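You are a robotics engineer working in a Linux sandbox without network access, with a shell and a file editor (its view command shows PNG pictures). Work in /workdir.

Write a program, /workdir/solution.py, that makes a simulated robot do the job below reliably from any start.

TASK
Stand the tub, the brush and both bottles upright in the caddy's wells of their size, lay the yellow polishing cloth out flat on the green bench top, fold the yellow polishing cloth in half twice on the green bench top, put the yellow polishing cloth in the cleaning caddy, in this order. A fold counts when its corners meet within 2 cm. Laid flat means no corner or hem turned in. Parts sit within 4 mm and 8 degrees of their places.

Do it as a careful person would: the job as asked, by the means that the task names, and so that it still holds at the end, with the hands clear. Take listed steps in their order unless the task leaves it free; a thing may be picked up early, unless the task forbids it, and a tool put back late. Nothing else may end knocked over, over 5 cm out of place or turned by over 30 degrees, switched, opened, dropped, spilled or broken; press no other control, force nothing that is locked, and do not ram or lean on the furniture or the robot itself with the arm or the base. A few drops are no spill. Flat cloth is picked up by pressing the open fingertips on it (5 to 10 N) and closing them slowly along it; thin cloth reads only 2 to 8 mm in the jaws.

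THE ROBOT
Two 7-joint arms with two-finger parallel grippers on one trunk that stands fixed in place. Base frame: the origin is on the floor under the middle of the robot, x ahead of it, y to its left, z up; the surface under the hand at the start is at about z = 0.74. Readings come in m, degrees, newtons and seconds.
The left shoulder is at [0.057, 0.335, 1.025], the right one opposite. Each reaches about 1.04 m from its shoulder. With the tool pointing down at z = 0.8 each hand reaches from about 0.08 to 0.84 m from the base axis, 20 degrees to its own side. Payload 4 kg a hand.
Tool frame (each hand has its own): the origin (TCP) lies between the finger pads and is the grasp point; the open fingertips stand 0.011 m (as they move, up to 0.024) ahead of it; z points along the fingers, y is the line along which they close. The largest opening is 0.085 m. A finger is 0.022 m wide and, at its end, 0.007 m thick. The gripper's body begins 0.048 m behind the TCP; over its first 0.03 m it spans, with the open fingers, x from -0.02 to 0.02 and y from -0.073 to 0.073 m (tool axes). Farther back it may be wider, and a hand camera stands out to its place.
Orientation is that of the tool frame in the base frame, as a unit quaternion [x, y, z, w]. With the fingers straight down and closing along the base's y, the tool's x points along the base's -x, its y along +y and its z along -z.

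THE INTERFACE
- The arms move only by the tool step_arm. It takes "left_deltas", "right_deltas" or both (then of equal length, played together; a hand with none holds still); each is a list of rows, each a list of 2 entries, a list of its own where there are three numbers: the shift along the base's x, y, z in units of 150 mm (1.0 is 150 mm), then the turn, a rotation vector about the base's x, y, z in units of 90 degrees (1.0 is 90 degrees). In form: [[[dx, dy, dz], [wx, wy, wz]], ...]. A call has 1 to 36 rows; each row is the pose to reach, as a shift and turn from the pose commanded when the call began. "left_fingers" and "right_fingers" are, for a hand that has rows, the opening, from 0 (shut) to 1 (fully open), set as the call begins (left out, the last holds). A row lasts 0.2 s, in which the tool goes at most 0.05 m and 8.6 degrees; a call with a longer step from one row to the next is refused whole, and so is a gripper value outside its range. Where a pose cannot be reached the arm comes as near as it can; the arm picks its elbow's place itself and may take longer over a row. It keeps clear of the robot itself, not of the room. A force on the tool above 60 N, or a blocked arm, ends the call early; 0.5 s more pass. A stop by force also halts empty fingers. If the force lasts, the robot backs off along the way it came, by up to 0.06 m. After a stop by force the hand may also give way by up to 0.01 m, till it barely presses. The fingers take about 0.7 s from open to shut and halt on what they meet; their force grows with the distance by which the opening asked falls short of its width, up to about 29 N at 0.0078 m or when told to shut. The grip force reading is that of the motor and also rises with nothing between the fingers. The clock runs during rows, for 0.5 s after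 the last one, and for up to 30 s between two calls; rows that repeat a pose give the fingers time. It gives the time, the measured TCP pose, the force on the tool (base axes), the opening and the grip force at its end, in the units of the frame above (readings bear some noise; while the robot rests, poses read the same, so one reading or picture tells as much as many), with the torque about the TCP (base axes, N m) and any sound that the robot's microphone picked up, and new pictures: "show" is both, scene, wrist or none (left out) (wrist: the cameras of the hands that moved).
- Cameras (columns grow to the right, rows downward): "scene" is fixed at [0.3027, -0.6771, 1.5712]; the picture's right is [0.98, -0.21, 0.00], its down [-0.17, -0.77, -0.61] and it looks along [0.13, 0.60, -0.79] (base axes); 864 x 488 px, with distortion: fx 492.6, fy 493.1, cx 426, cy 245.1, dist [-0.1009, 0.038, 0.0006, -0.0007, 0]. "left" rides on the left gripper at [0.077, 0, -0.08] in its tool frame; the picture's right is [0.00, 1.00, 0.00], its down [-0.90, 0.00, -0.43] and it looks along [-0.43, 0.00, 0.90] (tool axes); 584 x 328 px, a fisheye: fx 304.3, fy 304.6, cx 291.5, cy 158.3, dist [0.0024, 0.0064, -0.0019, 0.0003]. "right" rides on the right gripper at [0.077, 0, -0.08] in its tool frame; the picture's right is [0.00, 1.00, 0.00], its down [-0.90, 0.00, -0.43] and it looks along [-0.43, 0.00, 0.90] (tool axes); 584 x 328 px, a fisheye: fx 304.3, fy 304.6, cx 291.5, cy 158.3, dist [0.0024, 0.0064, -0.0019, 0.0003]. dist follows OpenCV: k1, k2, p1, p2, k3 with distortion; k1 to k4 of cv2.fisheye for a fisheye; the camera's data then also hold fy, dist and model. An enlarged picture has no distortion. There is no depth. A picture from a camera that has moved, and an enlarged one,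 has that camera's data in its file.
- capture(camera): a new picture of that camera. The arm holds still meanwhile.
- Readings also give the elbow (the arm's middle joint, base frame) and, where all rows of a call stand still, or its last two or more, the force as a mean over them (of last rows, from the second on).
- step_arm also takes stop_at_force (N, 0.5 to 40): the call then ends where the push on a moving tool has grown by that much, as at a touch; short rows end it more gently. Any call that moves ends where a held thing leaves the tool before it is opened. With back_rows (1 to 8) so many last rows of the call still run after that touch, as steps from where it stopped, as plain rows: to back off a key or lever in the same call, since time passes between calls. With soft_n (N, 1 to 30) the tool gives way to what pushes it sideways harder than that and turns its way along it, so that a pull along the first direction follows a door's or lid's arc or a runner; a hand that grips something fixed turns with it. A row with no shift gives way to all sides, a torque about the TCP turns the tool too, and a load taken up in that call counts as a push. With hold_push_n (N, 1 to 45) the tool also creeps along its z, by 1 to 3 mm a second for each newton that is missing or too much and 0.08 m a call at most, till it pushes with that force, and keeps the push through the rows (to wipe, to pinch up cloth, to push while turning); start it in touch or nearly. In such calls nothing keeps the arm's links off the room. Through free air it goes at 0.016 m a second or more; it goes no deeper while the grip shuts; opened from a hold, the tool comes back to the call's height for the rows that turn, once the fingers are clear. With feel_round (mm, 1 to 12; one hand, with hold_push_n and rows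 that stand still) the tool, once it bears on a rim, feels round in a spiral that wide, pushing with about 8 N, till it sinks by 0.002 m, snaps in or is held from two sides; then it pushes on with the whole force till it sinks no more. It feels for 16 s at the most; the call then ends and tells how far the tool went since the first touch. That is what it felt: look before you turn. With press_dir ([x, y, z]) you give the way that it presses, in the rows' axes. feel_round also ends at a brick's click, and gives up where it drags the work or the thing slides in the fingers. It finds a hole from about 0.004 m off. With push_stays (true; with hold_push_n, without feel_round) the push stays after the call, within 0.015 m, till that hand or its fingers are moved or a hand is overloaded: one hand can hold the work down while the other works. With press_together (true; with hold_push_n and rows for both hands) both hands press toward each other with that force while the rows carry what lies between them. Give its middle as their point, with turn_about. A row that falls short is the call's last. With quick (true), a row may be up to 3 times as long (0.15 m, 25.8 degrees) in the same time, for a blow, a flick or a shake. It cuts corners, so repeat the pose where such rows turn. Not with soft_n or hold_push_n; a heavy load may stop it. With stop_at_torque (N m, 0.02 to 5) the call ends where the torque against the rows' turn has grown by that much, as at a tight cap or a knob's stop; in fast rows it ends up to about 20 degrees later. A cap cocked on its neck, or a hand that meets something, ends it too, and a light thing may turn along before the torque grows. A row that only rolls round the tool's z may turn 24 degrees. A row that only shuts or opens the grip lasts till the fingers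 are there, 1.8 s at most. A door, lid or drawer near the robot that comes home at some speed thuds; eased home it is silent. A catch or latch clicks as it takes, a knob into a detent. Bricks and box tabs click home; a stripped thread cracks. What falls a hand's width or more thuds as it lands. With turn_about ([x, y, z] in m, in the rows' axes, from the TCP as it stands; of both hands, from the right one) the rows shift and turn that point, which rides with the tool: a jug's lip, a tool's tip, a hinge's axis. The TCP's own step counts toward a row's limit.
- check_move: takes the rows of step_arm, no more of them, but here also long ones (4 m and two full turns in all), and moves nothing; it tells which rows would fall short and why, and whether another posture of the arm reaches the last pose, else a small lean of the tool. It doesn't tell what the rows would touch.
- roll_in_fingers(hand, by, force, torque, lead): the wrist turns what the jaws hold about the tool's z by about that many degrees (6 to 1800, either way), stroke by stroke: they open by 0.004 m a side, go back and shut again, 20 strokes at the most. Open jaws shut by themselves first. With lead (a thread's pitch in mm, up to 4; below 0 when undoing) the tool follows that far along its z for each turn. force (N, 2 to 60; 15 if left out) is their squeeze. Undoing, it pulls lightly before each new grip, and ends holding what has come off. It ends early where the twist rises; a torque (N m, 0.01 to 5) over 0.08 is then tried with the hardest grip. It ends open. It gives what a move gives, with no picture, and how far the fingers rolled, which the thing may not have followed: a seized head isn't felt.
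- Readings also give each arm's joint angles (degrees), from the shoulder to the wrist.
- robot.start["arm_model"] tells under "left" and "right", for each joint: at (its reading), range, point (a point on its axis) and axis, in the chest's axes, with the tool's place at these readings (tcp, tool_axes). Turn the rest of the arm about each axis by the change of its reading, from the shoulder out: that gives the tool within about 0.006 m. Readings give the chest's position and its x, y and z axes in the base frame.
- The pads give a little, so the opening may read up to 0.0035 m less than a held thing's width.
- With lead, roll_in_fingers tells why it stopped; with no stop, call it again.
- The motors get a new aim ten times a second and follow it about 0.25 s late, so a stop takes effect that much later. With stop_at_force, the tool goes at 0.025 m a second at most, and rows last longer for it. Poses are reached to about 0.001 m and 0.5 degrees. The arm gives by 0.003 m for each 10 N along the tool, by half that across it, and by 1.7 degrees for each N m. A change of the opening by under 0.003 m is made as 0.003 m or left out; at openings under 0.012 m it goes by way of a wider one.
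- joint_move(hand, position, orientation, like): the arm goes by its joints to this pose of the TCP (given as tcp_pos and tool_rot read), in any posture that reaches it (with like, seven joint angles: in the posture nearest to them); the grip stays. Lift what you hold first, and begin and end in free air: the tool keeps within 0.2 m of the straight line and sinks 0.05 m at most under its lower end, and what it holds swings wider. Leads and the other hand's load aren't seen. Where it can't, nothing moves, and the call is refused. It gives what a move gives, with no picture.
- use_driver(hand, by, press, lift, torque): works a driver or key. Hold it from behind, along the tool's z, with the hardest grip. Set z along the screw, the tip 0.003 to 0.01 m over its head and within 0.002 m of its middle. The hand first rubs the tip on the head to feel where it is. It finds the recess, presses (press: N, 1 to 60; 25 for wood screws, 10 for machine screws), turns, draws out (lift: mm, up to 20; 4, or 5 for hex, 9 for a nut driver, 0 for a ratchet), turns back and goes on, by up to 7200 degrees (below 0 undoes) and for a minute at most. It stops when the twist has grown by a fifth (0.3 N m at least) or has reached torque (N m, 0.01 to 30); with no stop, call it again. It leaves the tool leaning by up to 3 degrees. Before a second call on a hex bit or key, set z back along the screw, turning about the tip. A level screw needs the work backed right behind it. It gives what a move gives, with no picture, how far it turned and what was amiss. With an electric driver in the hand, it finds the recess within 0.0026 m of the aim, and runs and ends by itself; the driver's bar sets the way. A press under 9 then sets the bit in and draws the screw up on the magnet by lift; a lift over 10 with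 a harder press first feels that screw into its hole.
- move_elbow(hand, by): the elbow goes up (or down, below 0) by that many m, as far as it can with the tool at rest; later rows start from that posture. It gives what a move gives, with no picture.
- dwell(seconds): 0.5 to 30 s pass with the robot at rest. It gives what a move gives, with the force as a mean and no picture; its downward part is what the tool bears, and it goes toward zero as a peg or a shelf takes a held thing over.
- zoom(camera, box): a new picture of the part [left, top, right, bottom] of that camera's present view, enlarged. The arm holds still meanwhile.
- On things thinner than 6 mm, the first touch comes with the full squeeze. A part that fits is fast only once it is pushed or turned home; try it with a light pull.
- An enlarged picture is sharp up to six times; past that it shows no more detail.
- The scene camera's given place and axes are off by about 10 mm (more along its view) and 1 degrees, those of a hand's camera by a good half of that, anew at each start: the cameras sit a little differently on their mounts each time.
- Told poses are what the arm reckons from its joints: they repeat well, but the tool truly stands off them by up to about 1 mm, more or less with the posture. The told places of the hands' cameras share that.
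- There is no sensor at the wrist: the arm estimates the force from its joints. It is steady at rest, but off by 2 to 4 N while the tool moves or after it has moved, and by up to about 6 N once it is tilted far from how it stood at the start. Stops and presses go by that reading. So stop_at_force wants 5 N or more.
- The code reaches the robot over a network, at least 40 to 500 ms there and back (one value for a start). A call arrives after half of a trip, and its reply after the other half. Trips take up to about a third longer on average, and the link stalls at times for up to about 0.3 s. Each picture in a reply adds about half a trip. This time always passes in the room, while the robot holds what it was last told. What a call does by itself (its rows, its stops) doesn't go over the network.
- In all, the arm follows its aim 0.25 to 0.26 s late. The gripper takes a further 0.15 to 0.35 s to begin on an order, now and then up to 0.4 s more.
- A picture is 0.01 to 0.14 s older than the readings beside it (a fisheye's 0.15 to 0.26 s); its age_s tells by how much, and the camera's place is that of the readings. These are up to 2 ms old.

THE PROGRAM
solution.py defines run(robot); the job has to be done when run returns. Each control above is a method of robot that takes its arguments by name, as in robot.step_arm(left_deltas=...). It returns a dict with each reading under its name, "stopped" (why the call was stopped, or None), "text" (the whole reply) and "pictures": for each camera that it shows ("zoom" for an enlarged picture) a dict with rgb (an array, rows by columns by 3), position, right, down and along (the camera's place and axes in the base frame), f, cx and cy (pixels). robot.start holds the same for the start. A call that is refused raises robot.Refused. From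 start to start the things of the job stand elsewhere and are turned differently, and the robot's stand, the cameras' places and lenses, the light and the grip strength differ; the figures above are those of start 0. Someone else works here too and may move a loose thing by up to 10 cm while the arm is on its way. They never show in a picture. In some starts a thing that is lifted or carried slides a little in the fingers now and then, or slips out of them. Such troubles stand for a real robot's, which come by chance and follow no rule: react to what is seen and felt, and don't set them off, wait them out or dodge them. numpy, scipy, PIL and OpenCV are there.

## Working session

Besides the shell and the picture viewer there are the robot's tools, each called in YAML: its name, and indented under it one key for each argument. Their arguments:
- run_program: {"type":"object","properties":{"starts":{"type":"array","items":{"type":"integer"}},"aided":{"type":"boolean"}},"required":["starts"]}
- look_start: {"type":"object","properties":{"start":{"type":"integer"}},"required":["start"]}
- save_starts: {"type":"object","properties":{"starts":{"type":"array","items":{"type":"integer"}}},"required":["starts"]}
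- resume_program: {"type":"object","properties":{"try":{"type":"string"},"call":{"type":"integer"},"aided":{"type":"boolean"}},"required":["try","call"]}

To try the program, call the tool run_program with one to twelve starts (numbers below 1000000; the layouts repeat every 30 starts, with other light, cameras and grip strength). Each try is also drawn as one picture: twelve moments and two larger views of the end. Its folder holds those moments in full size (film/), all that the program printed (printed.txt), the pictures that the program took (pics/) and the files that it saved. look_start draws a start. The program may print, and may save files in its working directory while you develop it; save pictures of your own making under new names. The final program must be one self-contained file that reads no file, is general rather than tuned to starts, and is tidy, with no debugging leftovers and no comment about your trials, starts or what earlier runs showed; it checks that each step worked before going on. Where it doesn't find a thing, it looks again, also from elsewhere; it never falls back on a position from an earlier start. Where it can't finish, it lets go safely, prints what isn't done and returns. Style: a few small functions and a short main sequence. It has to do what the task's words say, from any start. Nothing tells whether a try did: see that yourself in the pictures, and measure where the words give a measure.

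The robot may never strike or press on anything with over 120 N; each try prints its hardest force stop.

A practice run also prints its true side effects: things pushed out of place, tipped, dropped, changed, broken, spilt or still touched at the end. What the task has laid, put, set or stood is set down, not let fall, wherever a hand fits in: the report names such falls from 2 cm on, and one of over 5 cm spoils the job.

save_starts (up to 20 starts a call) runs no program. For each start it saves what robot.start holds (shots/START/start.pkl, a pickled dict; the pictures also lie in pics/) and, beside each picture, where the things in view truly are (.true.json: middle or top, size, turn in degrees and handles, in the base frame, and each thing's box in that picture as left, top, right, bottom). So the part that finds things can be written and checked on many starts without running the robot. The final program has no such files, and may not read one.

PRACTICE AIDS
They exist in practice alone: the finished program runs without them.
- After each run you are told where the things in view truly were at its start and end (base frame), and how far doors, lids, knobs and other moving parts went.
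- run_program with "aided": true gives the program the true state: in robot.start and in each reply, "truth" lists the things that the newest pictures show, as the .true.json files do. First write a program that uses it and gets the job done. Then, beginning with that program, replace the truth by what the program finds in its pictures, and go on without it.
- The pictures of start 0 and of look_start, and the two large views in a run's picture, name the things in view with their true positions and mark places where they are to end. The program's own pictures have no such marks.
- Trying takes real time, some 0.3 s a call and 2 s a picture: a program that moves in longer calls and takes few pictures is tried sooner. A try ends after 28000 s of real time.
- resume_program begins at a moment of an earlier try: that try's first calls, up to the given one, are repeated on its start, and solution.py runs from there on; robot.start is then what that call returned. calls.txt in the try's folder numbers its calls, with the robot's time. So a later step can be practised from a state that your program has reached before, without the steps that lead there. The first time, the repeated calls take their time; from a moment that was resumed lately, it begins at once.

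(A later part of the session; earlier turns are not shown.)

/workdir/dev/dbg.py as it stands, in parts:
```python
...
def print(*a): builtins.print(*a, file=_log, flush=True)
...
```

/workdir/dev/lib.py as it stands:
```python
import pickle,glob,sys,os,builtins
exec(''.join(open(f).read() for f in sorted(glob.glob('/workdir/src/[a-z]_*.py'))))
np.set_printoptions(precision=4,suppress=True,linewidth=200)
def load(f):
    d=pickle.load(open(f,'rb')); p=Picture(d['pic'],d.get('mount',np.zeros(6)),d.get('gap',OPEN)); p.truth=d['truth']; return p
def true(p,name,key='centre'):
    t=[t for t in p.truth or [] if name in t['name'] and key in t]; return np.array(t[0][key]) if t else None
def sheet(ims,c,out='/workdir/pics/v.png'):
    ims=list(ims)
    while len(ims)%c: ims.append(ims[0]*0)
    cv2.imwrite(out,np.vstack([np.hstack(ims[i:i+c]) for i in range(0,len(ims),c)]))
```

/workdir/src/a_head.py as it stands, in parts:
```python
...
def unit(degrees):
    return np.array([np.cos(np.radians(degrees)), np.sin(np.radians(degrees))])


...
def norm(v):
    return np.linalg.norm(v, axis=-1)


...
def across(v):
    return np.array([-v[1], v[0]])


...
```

View /workdir/pics/v.png

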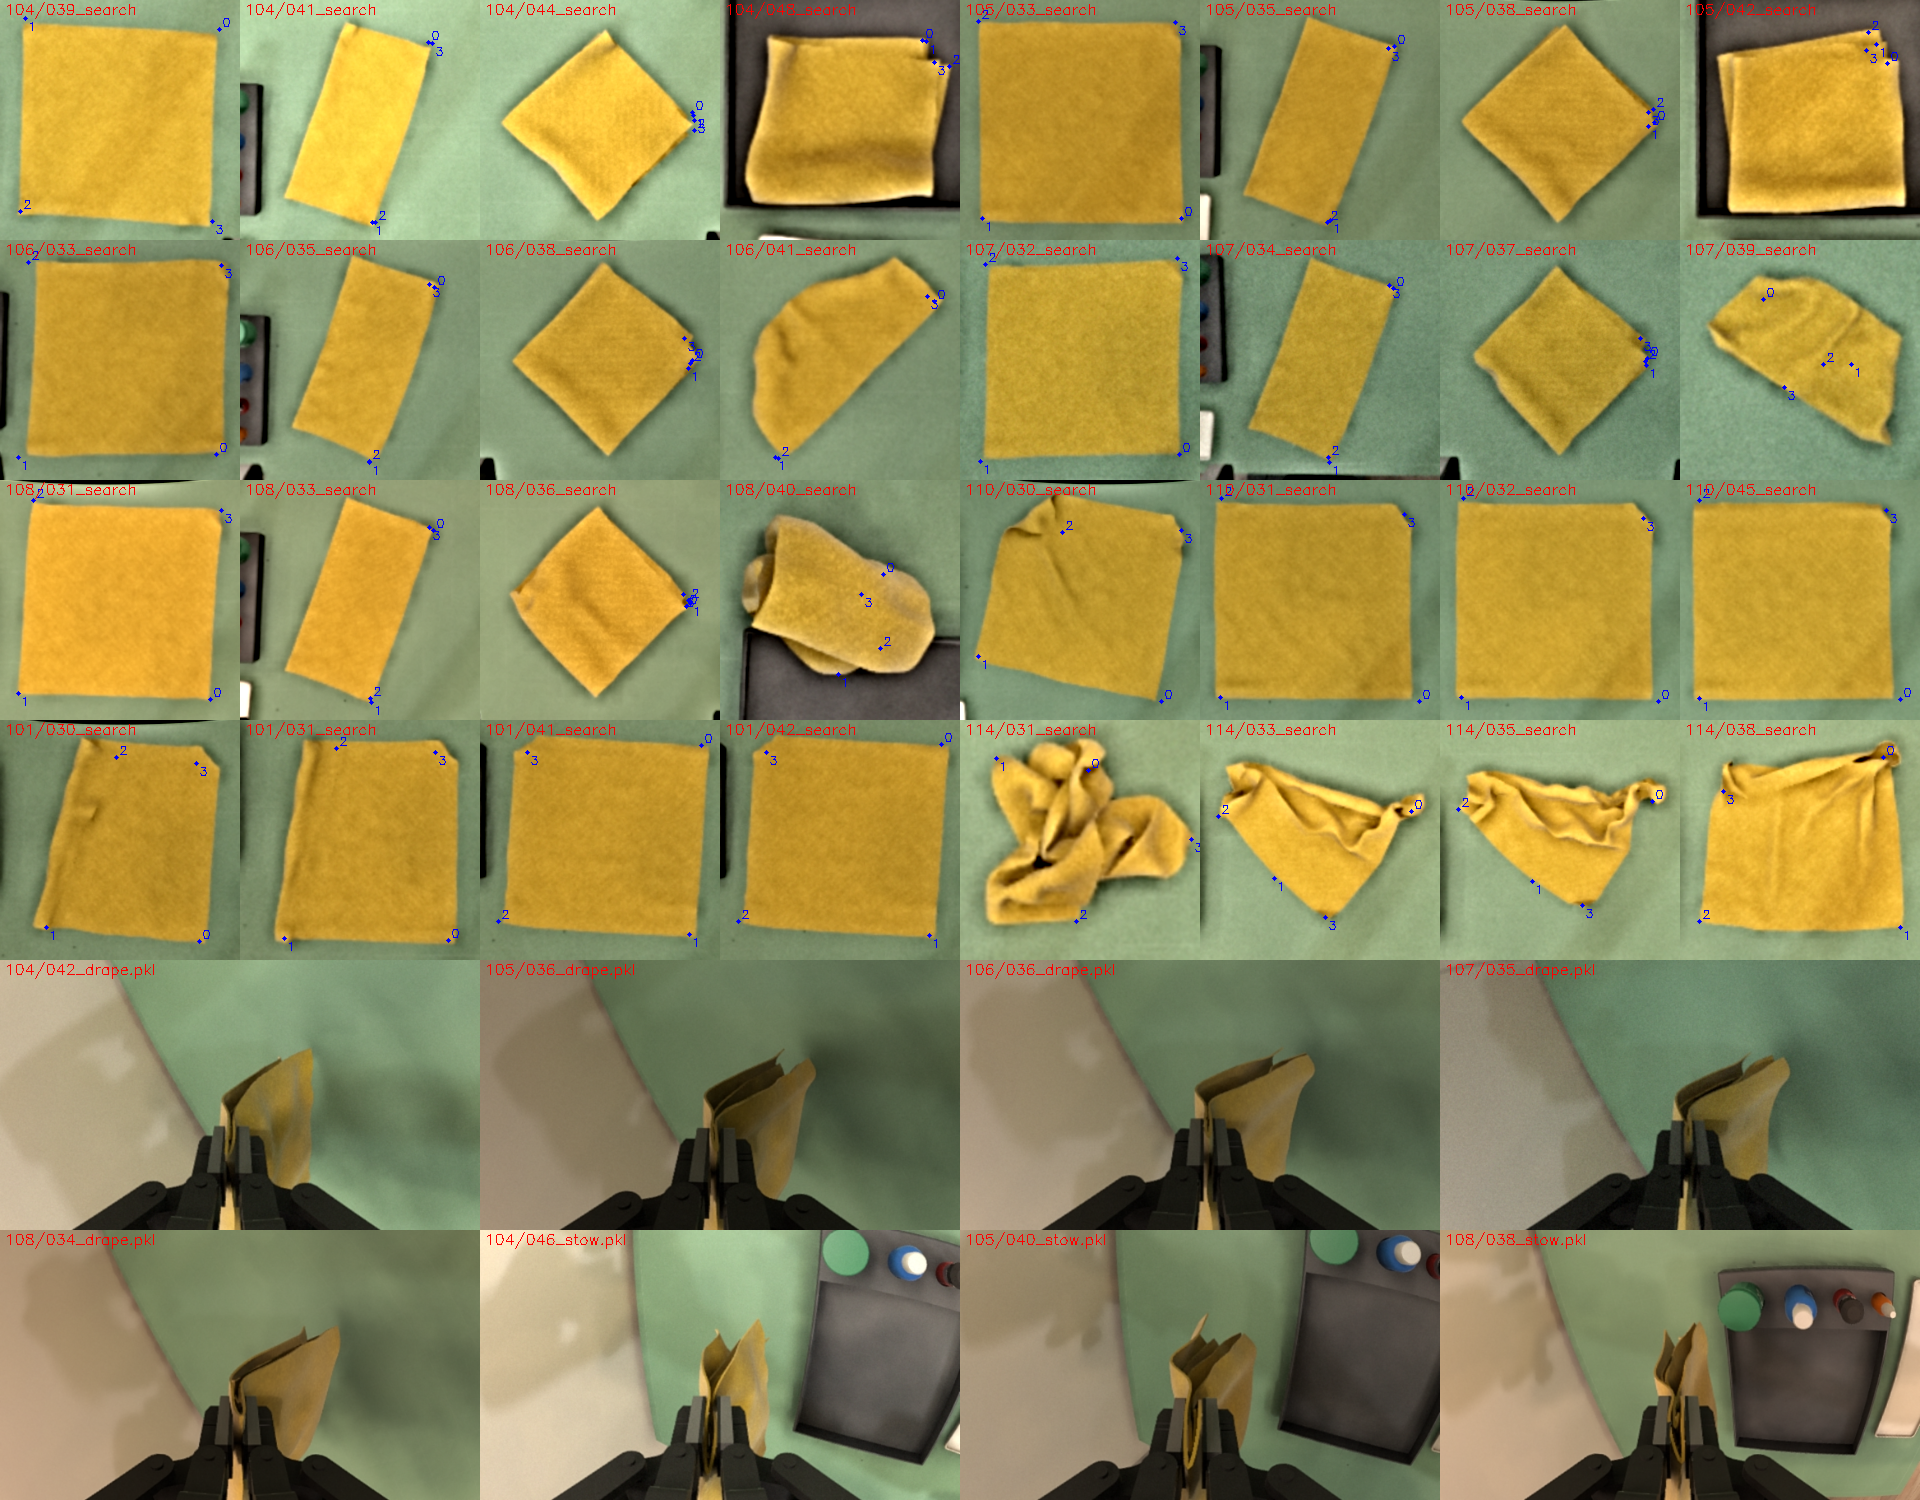

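```bash
cd /workdir; cat > dev/t_off.py <<'E'
exec(open('/workdir/dev/lib.py').read())
import re
def offs(C,u):
    v=across(u); c=C[:,:2].mean(0); 
    return ' '.join('c%d(%d,%d,%d)'%(k,*np.round([1000*(p[:2]-c)@u,1000*(p[:2]-c)@v,1000*p[2]-741])) for k,p in enumerate(C))+' max %d'%(1000*max(norm(a-b) for a in C for b in C))
if __name__=='__main__':
  for d in sorted(glob.glob(f'/workdir/runs/{sys.argv[1]}_start*')):
    for m in re.finditer(r'RESULT after (fold_again|stow) (\d+)',open(d+'/log.txt').read()):
        p=load(glob.glob(f'{d}/{int(m[2]):03d}_*.pkl')[0]); C=true(p,'cloth','own_corners')
        print(d.split('start')[1],m[1],m[2],offs(C,unit(-45 if m[1]=='fold_again' else 0)))
E
python3 dev/t_off.py 028; grep -n "'stow'\|pic 3[789]" runs/028_start108/log.txt | sed 's/q\[[^]]*\]//g' | cut -c1-220 | head -14; echo; for s in 3 109 114; do echo == $s; grep -h "^Trying" runs/028_start$s/log.txt | cut -c1-110 | sort | uniq -c; python3 - <<E
import sys; sys.argv=['x']
exec(open('/workdir/dev/lib.py').read())
last=None
for f in sorted(glob.glob('/workdir/runs/028_start$s/*.pkl')):
    p=load(f); c=[t for t in p.truth if t['name']=='cleaning caddy' and 'centre' in t]
    if c:
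        c=np.array(c[0]['centre'])
        if last is None or norm(c-last)>.004: print(f[-16:],c,end='; '); last=c
E
done
```

```text
102 fold_again 61 c0(0,-5,2) c1(-7,-6,0) c2(-2,-3,0) c3(9,14,19) max 32
104 fold_again 44 c0(5,7,4) c1(3,3,0) c2(-8,-9,1) c3(0,-1,17) max 21
104 stow 48 c0(11,10,8) c1(10,6,4) c2(-13,-15,4) c3(-9,-1,21) max 34
104 fold_again 64 c0(-1,-5,16) c1(-6,-5,0) c2(2,3,5) c3(4,7,9) max 17
104 stow 68 c0(-14,-9,18) c1(4,1,4) c2(5,-1,9) c3(5,8,16) max 25
105 fold_again 38 c0(-1,-6,5) c1(-10,-5,2) c2(9,5,0) c3(2,6,12) max 20
105 stow 42 c0(-15,-12,4) c1(3,-1,5) c2(14,6,6) c3(-3,8,21) max 34
105 fold_again 60 c0(11,2,0) c1(11,2,9) c2(6,-9,6) c3(-28,4,1) max 40
105 stow 64 c0(12,13,14) c1(1,7,27) c2(-8,-12,14) c3(-4,-7,17) max 32
106 fold_again 38 c0(1,-5,1) c1(-10,-8,0) c2(-3,-6,1) c3(12,20,16) max 38
107 fold_again 37 c0(1,-4,4) c1(-7,-10,0) c2(-4,-5,1) c3(10,19,17) max 37
108 fold_again 36 c0(-5,-4,13) c1(1,-5,2) c2(2,0,4) c3(2,8,16) max 18
108 stow 40 c0(44,-16,1) c1(-48,25,4) c2(-24,-13,28) c3(26,4,0) max 100
109 fold_again 65 c0(0,-2,6) c1(-1,-7,2) c2(2,-1,4) c3(-1,10,13) max 20
109 stow 69 c0(-10,-11,4) c1(6,1,7) c2(6,-1,10) c3(-1,10,18) max 26
110 fold_again 55 c0(7,-19,4) c1(-7,-13,0) c2(-4,38,0) c3(5,-7,11) max 57
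114 fold_again 45 c0(4,5,0) c1(7,0,9) c2(-6,-7,0) c3(-6,2,2) max 17
114 stow 49 c0(4,6,4) c1(4,2,19) c2(-6,-12,4) c3(-2,5,6) max 23
114 fold_again 61 c0(-13,-9,0) c1(-4,-4,0) c2(18,10,0) c3(-1,3,2) max 36
3 fold_again 62 c0(5,-7,8) c1(13,3,0) c2(1,-5,4) c3(-19,9,0) max 31
3 stow 66 c0(-13,-12,11) c1(5,3,4) c2(3,1,4) c3(6,8,4) max 28
3 fold_again 93 c0(6,0,9) c1(-1,0,7) c2(-2,-4,0) c3(-4,4,25) max 26
197:#162 pic 37 left ['search', 'locate_caddy'] [[0.512, -0.301, 0.754], [0.516, -0.306, 0.743], [0.52, -0.303, 0.745], [0.526, -0.298, 0.757]] 0.768 0.26
198:#163 1058s t=392.4 ['pinch', 'stow'] s | l [ 0.519  -0.0912  0.9488] F[-1.1,-1.6,-0.6] g85.1/0  | r [ 0.4448 -0.2425  0.9349] F[0.6,-1.4,0.3] g85.1/0 
199:#164 1065s t=395.1 ['pinch', 'stow'] s | l [ 0.5298 -0.1288  0.7606] F[0.2,-3.1,0.0] g85.1/0  | r [ 0.4429 -0.206   0.7598] F[0.5,-0.2,0.8] g85.1/0 
200:#165 1077s t=396.5 ['pinch', 'stow'] s | l [ 0.5321 -0.1306  0.7515] F[0.7,-2.9,5.4] g86.5/2  | r [ 0.4444 -0.2074  0.7544] F[0.9,-0.9,7.5] g85.7/1 
201:#166 1122s t=400.5 ['pinch', 'stow'] s | l [ 0.5331 -0.1323  0.7668] F[1.1,-3.2,9.1] g10.4/26  | r [ 0.4443 -0.204   0.7681] F[0.2,2.3,11.0] g6.4/19 
202:#167 1131s t=401.4 ['pinch', 'stow'] s | l [ 0.5296 -0.1289  0.7701] F[-0.6,-2.0,-0.2] g10.1/25  | r [ 0.4426 -0.2067  0.7756] F[1.1,0.0,-0.8] g6.4/19 
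204:#168 1197s t=406.7 ['carry', 'stow'] s | l [0.5926 0.1965 0.9914] F[-3.2,-13.8,-0.1] g7.3/16  | r [0.5614 0.0735 0.9919] F[2.8,10.9,-0.8] g6.4/19 
207:#169 pic 38 right ['stow', 'stow_cloth'] [[0.605, 0.052, 0.904], [0.589, 0.058, 0.874], [0.591, 0.057, 0.879], [0.606, 0.067, 0.884]] 1.01 0.08
210:#171 1246s t=412.0 ['stow', 'stow_cloth'] s | l [0.6102 0.2504 0.9307] F[-0.3,-1.8,-0.7] g30.0/0  | r [0.577  0.1294 0.9397] F[0.6,-0.3,0.1] g30.5/0 
211:#172 1250s t=413.8 ['stow', 'stow_cloth'] s | l [0.565  0.2668 0.9267] F[0.0,-1.1,0.1] g30.0/0  | r [0.5305 0.1177 0.9376] F[1.1,-0.3,0.0] g30.5/0 
216:#177 pic 39 right ['search', 'survey'] [[0.659, 0.208, 0.742], [0.567, 0.249, 0.745], [0.591, 0.211, 0.769], [0.641, 0.228, 0.741]] 0.849 0.15

== 3
      1 Trying again: stopped in row 1 (left hand): the held thing left the tool; the commanded pose is now the measur
      1 Trying again: the dropper bottle was no longer there
3/001_search.pkl [0.553 0.17  0.754]; 3/068_search.pkl [0.255 0.009 0.76 ]; 3/073_search.pkl [0.25  0.006 0.76 ]; 3/081_search.pkl [0.248 0.002 0.76 ]; t3/091_drape.pkl [ 0.247 -0.002  0.76 ]; == 109
      1 Trying again: a pinch took no cloth
9/001_search.pkl [0.545 0.138 0.754]; 9/071_search.pkl [ 0.762 -0.226  0.754]; 9/074_search.pkl [ 0.734 -0.033  0.754]; == 114
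      1 Trying again: a pinch took no cloth
      1 Trying again: stopped in row 10 (right hand): the force on the tool passed its limit at 60 N (the readings are
4/001_search.pkl [0.54  0.058 0.754]; 
```

```bash
cd /workdir; sed -n '204,209p' runs/028_start108/log.txt | cut -c1-420; echo; grep -A14 "RESULT after stow 66" runs/028_start3/log.txt | sed 's/q\[[^]]*\]//g' | cut -c1-190 | tail -13; echo; grep -B9 "passed its limit" runs/028_start114/log.txt | sed 's/q\[[^]]*\]//g' | cut -c1-220 | head -10; grep -h "RESULT after\|grips" runs/028_start114/log.txt | tail -8 | cut -c1-200; grep -h "RESULT   grips" runs/028_start101/log.txt | sed -n '2,4p' | cut -c1-200; python3 -c "import mujoco" 
```

```text
#168 1197s t=406.7 ['carry', 'stow'] s | l [0.5926 0.1965 0.9914] F[-3.2,-13.8,-0.1] g7.3/16 q[5,21,-17,97,19,40,-111] | r [0.5614 0.0735 0.9919] F[2.8,10.9,-0.8] g6.4/19 q[17,69,-100,67,97,105,176]
   TEXT ['right hand out of reach, approached as far as the arm can: row 21 (row 21: joint 7 at its end (1 is at the shoulder); short by 0.028 m and 4.0 degrees)']
RESULT   hanging [0.0073, 0.0064]
#169 pic 38 right ['stow', 'stow_cloth'] [[0.605, 0.052, 0.904], [0.589, 0.058, 0.874], [0.591, 0.057, 0.879], [0.606, 0.067, 0.884]] 1.01 0.08
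#170 1220s t=408.8 ['carry', 'drag'] s | l [0.6118 0.2521 0.9307] F[-5.5,-19.2,0.7] g7.3/17 q[-10,26,-21,105,15,23,-98] | r [0.5774 0.1263 0.9409] F[4.3,16.1,-1.6] g6.4/19 q[28,66,-77,57,89,93,176]
   TEXT ['right hand out of reach, approached as far as the arm can: row 6 (row 6: joint 7 at its end (1 is at the shoulder); short by 0.016 m and 1.0 degrees)']

#401 pic 67 left ['search', 'locate_caddy'] [[0.578, 0.127, 0.752], [0.596, 0.142, 0.745], [0.594, 0.14, 0.745], [0.597, 0.147, 0.745]] 0.782 0.25
#402 3054s t=1069.8 ['pinch', 'fetch'] s | l [0.4645 0.1822 0.7959] F[-1.3,-0.2,1.7] g40.0/0 
#403 3069s t=1073.1 ['pinch', 'fetch'] s | l [0.4649 0.1821 0.774 ] F[0.9,-0.8,1.9] g40.0/0 
#404 3103s t=1078.7 ['pinch', 'fetch'] s | l [0.4646 0.1818 0.7743] F[2.1,-0.5,1.2] g6.5/27 
#405 3109s t=1079.6 ['pinch', 'fetch'] s | l [0.4639 0.1823 0.7854] F[-1.1,1.4,-2.8] g6.7/27 
RESULT   pinched [0.0067]
#406 3121s t=1081.0 ['trail', 'fetch'] s | r [ 0.4504 -0.4998  1.0437] F[-0.2,-0.5,0.9] g40.4/0 
#407 3212s t=1088.9 ['trail', 'fetch'] s | l [ 0.6569 -0.1758  0.7856] F[0.1,-2.3,0.9] g3.2/27 
   TEXT ['heard: thud, thud, thud, thud']
#408 3221s t=1090.3 ['trail', 'fetch'] s | l [ 0.6558 -0.1762  0.7843] F[0.5,-0.1,1.2] g40.4/0 
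#409 3226s t=1092.0 ['rise', 'survey'] s | l [ 0.6533 -0.174   0.9521] F[0.6,-1.2,-0.2] g40.4/0 
#410 3233s t=1095.8 ['swing', 'park'] j | l [0.4497 0.4999 1.044 ] F[-0.2,1.4,-0.8] g40.4/0 
#411 3239s t=1099.1 ['swing', 'survey'] j | r [ 0.4403 -0.1799  1.2208] F[-0.1,-0.4,0.5] g40.4/0 

#440 3550s t=1106.8 ['pinch', 'spread'] s | l [ 0.636  -0.2361  0.7671] F[-2.9,-3.4,7.6] g2.5/37  | r [ 0.6029 -0.3572  0.7667] F[0.7,2.3,6.0] g1.5/37 
#441 3552s t=1107.6 ['pinch', 'spread'] s | l [ 0.6356 -0.2349  0.7725] F[-2.1,-3.5,0.8] g2.5/38  | r [ 0.601  -0.3575  0.7742] F[0.2,2.9,-0.5] g1.5/38 
RESULT   pinched [0.0025, 0.0015]
#442 3560s t=1110.2 ['carry', 'spread'] s | l [ 0.5046 -0.2243  1.1211] F[-1.4,-5.6,-0.5] g2.5/38  | r [ 0.4717 -0.3476  1.124 ] F[0.7,2.9,0.9] g1.5/38 
#443 3563s t=1111.6 ['stretch', 'spread'] s | l [ 0.5017 -0.224   1.1216] F[-1.2,-3.5,0.0] g2.5/37  | r [ 0.4708 -0.3475  1.1241] F[-1.5,2.7,0.3] g1.5/38 
   TEXT ["stopped in row 4 (left hand): the force on the tool changed by as much as was asked; the commanded pose now lies on the row's line, as far along as the tool got"]
RESULT   span 0.113 [0.0025, 0.0015]
#444 3569s t=1114.0 ['carry', 'stretch'] s | l [ 0.4852 -0.2229  1.1225] F[1.0,-3.4,0.4] g2.5/38  | r [ 0.49   -0.3505  1.1238] F[-0.6,1.7,-0.8] g1.5/38 
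#445 3576s t=1116.5 ['carry', 'drag'] s | l [ 0.2379 -0.2758  1.0402] F[-1.5,-0.1,0.7] g2.5/38  | r [ 0.2358 -0.3968  1.0236] F[-1.5,0.8,0.8] g1.5/38 
   TEXT ['stopped in row 10 (right hand): the force on the tool passed its limit at 60 N (the readings are from after the stop) (hand on the other arm); the commanded pose is now the measured one']
RESULT after spread 66 [292 261 324 198] [13  7 13 10] TRUE open 0.7 top 0.771 edges [301, 232, 310, 125] diag [401, 284] z [12, 15, 0, 1]
RESULT   grips [ 0.49 -0.29] [0.449, -0.252, 0.74, -73.271, 0.0, 0.0] [0.53, -0.522, 0.74, 106.729, 0.0, 0.0] [0.9577 0.2879]
RESULT after spread 67 [313 315 311 304] [ 8  6  6 15] TRUE open 0.97 top 0.758 edges [304, 300, 307, 270] diag [417, 417] z [0, 16, 0, 17]
RESULT after smooth 68 [313 316 312 307] [3 4 7 7] TRUE open 0.99 top 0.755 edges [313, 312, 312, 278] diag [424, 435] z [0, 8, 0, 12]
RESULT after fold_once 70 [149 310 147 323] [10  9  6 10] TRUE open 0.49 top 0.767 edges [315, 7, 316, 6] diag [321, 310] z [5, 10, 0, 0]
RESULT   grips [ 0.49 -0.29] [0.643, -0.239, 0.74, -62.598, 21.0, 0.0] [0.601, -0.361, 0.74, 22.273, 0.0, 0.0] None
RESULT after spread 71 [127 336 106 431] [25 39 24 30] TRUE open 0.38 top 0.78 edges [240, 213, 188, 172] diag [400, 74] z [-17, 0, 6, 3]
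RESULT   grips [ 0.49 -0.29] [0.559, -0.224, 0.74, -190.326, -10.0, 0.0] [0.28, -0.329, 0.74, 148.112, 9.0, 0.0] None
RESULT   grips [ 0.49 -0.13] [0.405, -0.005, 0.74, -95.087, 0.0, 0.0] [0.383, -0.255, 0.74, 84.913, 0.0, 0.0] [ 0.9961 -0.0887]
RESULT   grips [ 0.49 -0.13] [0.338, -0.001, 0.74, -90.969, 0.0, 0.0] [0.334, -0.25, 0.74, 89.031, 0.0, 0.0] [ 0.9999 -0.0169]
RESULT   grips [ 0.49 -0.13] [0.32, -0.005, 0.74, -87.404, 0.0, 0.0] [0.331, -0.253, 0.74, 92.596, 0.0, 0.0] [0.999  0.0453]
```

```bash
cd /workdir; for s in 104 105 108 109 114 3; do echo == $s; grep -A12 "\['pinch', 'stow'\]" runs/028_start$s/log.txt | grep "pinch', 'stow\|carry'\|out of" | sed -n '2p;6,8p' | sed 's/F\[[^]]*\] //g; s/^#[0-9]* [0-9]*s t=[0-9.]* //' | cut -c1-200; done; grep -h "out of reach" runs/028*/log.txt | sed 's/[0-9.]\+ m and.*//; s/row [0-9]*//g' | sort | uniq -c | sort -rn | cut -c1-170 | head; python3 - <<'E'
import pickle
s=pickle.load(open('/workdir/shots/0/start.pkl','rb'))
for h in('left','right'): print([j['range'] for j in s['arm_model'][h]['joints']] if 'joints' in s['arm_model'][h] else s['arm_model'][h])
E
```

```text
== 104
['pinch', 'stow'] s | l [ 0.5387 -0.2296  0.7557] g85.7/1 q[42,75,-31,34,32,69,-105] | r [ 0.4524 -0.3217  0.7548] g85.7/1 q[3,39,3,117,-4,24,-132]
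['carry', 'drag'] s | l [0.4234 0.1786 0.779 ] g6.1/20 q[-7,41,-34,118,32,27,-139] | r [0.4237 0.0553 0.7782] g5.8/21 q[50,50,0,81,6,54,-143]
['pinch', 'stow'] s | l [ 0.5337 -0.2299  0.7596] g85.3/0 q[42,75,-31,34,32,70,-105] | r [ 0.451  -0.3168  0.7597] g85.3/0 q[3,38,2,117,-4,24,-133]
['pinch', 'stow'] s | l [ 0.5336 -0.2293  0.7543] g86.0/2 q[43,75,-31,33,32,71,-105] | r [ 0.452  -0.3171  0.754 ] g85.7/2 q[4,39,3,118,-4,23,-134]
== 105
['pinch', 'stow'] s | l [ 0.5329 -0.1954  0.7509] g85.6/1 q[42,74,-23,35,23,72,-102] | r [ 0.4501 -0.2801  0.7543] g85.6/1 q[9,39,2,117,-3,23,-139]
['carry', 'drag'] s | l [0.4753 0.215  0.7787] g10.8/25 q[-8,42,-25,110,16,31,-115] | r [0.4759 0.0979 0.7787] g5.6/30 q[44,59,-11,62,16,66,-147]
['pinch', 'stow'] s | l [ 0.5385 -0.1971  0.7599] g84.8/0 q[42,73,-24,36,24,72,-96] | r [ 0.4432 -0.2787  0.7593] g85.2/0 q[9,38,2,118,-3,24,-144]
['pinch', 'stow'] s | l [ 0.5389 -0.1977  0.7512] g85.2/2 q[42,74,-24,34,24,72,-96] | r [ 0.4437 -0.279   0.7546] g85.6/1 q[10,39,3,118,-3,23,-144]
== 108
['pinch', 'stow'] s | l [ 0.5298 -0.1288  0.7606] g85.1/0 q[35,66,-24,53,24,65,-99] | r [ 0.4429 -0.206   0.7598] g85.1/0 q[-16,53,-52,114,60,46,150]
['carry', 'stow'] s | l [0.5926 0.1965 0.9914] g7.3/16 q[5,21,-17,97,19,40,-111] | r [0.5614 0.0735 0.9919] g6.4/19 q[17,69,-100,67,97,105,176]
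   TEXT ['right hand out of reach, approached as far as the arm can: row 21 (row 21: joint 7 at its end (1 is at the shoulder); short by 0.028 m and 4.0 degrees)']
['carry', 'drag'] s | l [0.6118 0.2521 0.9307] g7.3/17 q[-10,26,-21,105,15,23,-98] | r [0.5774 0.1263 0.9409] g6.4/19 q[28,66,-77,57,89,93,176]
== 109
['pinch', 'stow'] s | l [ 0.5371 -0.1743  0.7521] g86.1/2 q[41,72,-19,39,20,71,-99] | r [ 0.4499 -0.2623  0.7534] g86.4/4 q[11,39,2,117,-2,23,-143]
['carry', 'drag'] s | l [0.5244 0.2459 0.778 ] g4.9/39 q[-8,44,-19,102,9,36,-104] | r [0.5224 0.1245 0.778 ] g6.3/19 q[45,66,-8,44,13,76,-142]
== 114
['pinch', 'stow'] s | l [ 0.5336 -0.2477  0.7568] g85.6/1 q[46,74,-21,34,22,66,-101] | r [ 0.451  -0.3335  0.7527] g85.9/2 q[3,39,4,118,-5,22,-132]
['carry', 'drag'] s | l [0.5204 0.1638 0.7789] g4.7/25 q[0,45,-23,99,15,36,-118] | r [0.5191 0.0474 0.779 ] g10.5/29 q[39,58,-7,64,13,64,-140]
== 3
['pinch', 'stow'] s | l [ 0.5317 -0.1448  0.7527] g85.9/1 q[39,67,-18,49,19,66,-100] | r [ 0.4515 -0.2284  0.7543] g85.6/1 q[15,40,1,115,-1,24,-148]
['carry', 'drag'] s | l [0.5322 0.2702 0.7777] g7.2/22 q[-10,44,-18,100,8,37,-99] | r [0.5313 0.1556 0.7783] g6.5/16 q[46,70,-8,36,13,78,-143]
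['pinch', 'stow'] s | l [ 0.6321 -0.0087  0.9496] g85.2/0 q[27,56,-17,36,16,88,-66] | r [ 0.5458 -0.1512  0.9351] g85.2/0 q[-10,46,-57,80,38,75,146]
['pinch', 'stow'] s | l [ 0.6474 -0.0236  0.7597] g85.2/0 q[26,70,-16,42,16,70,-79] | r [ 0.5598 -0.1032  0.76  ] g85.2/0 q[-2,64,-53,83,55,62,159]
      5    TEXT ["right hand out of reach, approached as far as the arm can:  (: the arm would meet the robot's body; short by 
      4    TEXT ['left hand out of reach, approached as far as the arm can:  (: the arm would meet the other arm; short by 
      2    TEXT ['right hand out of reach, approached as far as the arm can:  (: joint 7 at its end (1 is at the shoulder); short by 
      1    TEXT ['right hand out of reach, approached as far as the arm can:  (: joint 6, 7 at its end (1 is at the shoulder); short by 
{'at': [-30.25, 40.19, -74.81, 90.27, 39.27, 80.05, 131.73], 'range': [[-175.0, 175.0], [-126.0, 126.0], [-175.0, 175.0], [2.0, 145.0], [-175.0, 175.0], [-117.0, 117.0], [-175.0, 175.0]], 'point': [[0.06, 0.33, -0.1284], [0.0573, 0.3346, 0.0], [0.1714, 0.4085, 0.1607], [0.2854, 0.4731, 0.3254], [0.419, 0.3162, 0.2934], [0.4884, 0.2383, 0.2751], [0.4885, 0.2383, 0.1076]], 'axis': [[0.0, 0.0, -1.0], [-0.5037, 0.8639, 0.0], [0.5575, 0.3251, 0.7639], [0.5049, 0.5977, -0.6228], [0.6564, -0.7344, -0.1726], [0.7457, 0.6663, 0.0009], [0.0008, 0.0004, -1.0]], 'slides': [False, False, False, False, False, False, False], 'tcp': [0.4886, 0.2383, -0.0344], 'tool_axes': [[-1.0, -0.001, -0.0008], [-0.001, 1.0, 0.0004], [0.0008, 0.0004, -1.0]]}
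{'at': [0.82, 32.0, -34.06, 79.78, 18.04, 73.65, 144.29], 'range': [[-175.0, 175.0], [-126.0, 126.0], [-175.0, 175.0], [2.0, 145.0], [-175.0, 175.0], [-117.0, 117.0], [-175.0, 175.0]], 'point': [[0.06, -0.33, -0.1284], [0.0601, -0.3354, 0.0], [0.1716, -0.3402, 0.1784], [0.28, -0.3333, 0.3587], [0.4389, -0.2109, 0.3019], [0.5212, -0.1512, 0.2721], [0.5211, -0.1511, 0.1046]], 'axis': [[0.0, 0.0, 1.0], [-0.0143, 0.9999, 0.0], [-0.5298, -0.0076, -0.8481], [-0.4867, 0.8216, 0.2968], [-0.7775, -0.5623, 0.2816], [-0.5861, 0.8102, -0.0004], [-0.0001, 0.0004, 1.0]], 'slides': [False, False, False, False, False, False, False], 'tcp': [0.5211, -0.1512, -0.0374], 'tool_axes': [[-1.0, -0.0031, -0.0001], [-0.0031, 1.0, -0.0004], [0.0001, -0.0004, -1.0]]}
```

```bash
cd /workdir && ls && ls src dev && wc -l src/*.py
```

```text
__pycache__
dev
layouts.txt
pics
runs
shots
solution.py
src
start0
dev:
base.py
base2.py
base3.py
build.sh
colstat.py
corners.py
crop.py
dbg.py
e1.py
e10.py
e11.py
e12.py
e13.py
e14.py
e15.py
e16.py
e17.py
e2.py
e3.py
e4.py
e5.py
e6.py
e7.py
e8.py
e9.py
grips.py
known.py
labels.py
lib.py
lib13.py
mock.py
mounts014.pkl
res.sh
sheet.py
src_027
t2.py
t3.py
t_cal.py
t_cloth.py
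t_item.py
t_mock.py
t_off.py
t_rad.py
top.py

src:
a_head.py
b_pic.py
c_rig.py
d_items.py
e_outline.py
f_cloth.py
z_main.py
   73 src/a_head.py
  215 src/b_pic.py
  135 src/c_rig.py
  142 src/d_items.py
   76 src/e_outline.py
  287 src/f_cloth.py
   19 src/z_main.py
  947 total
```

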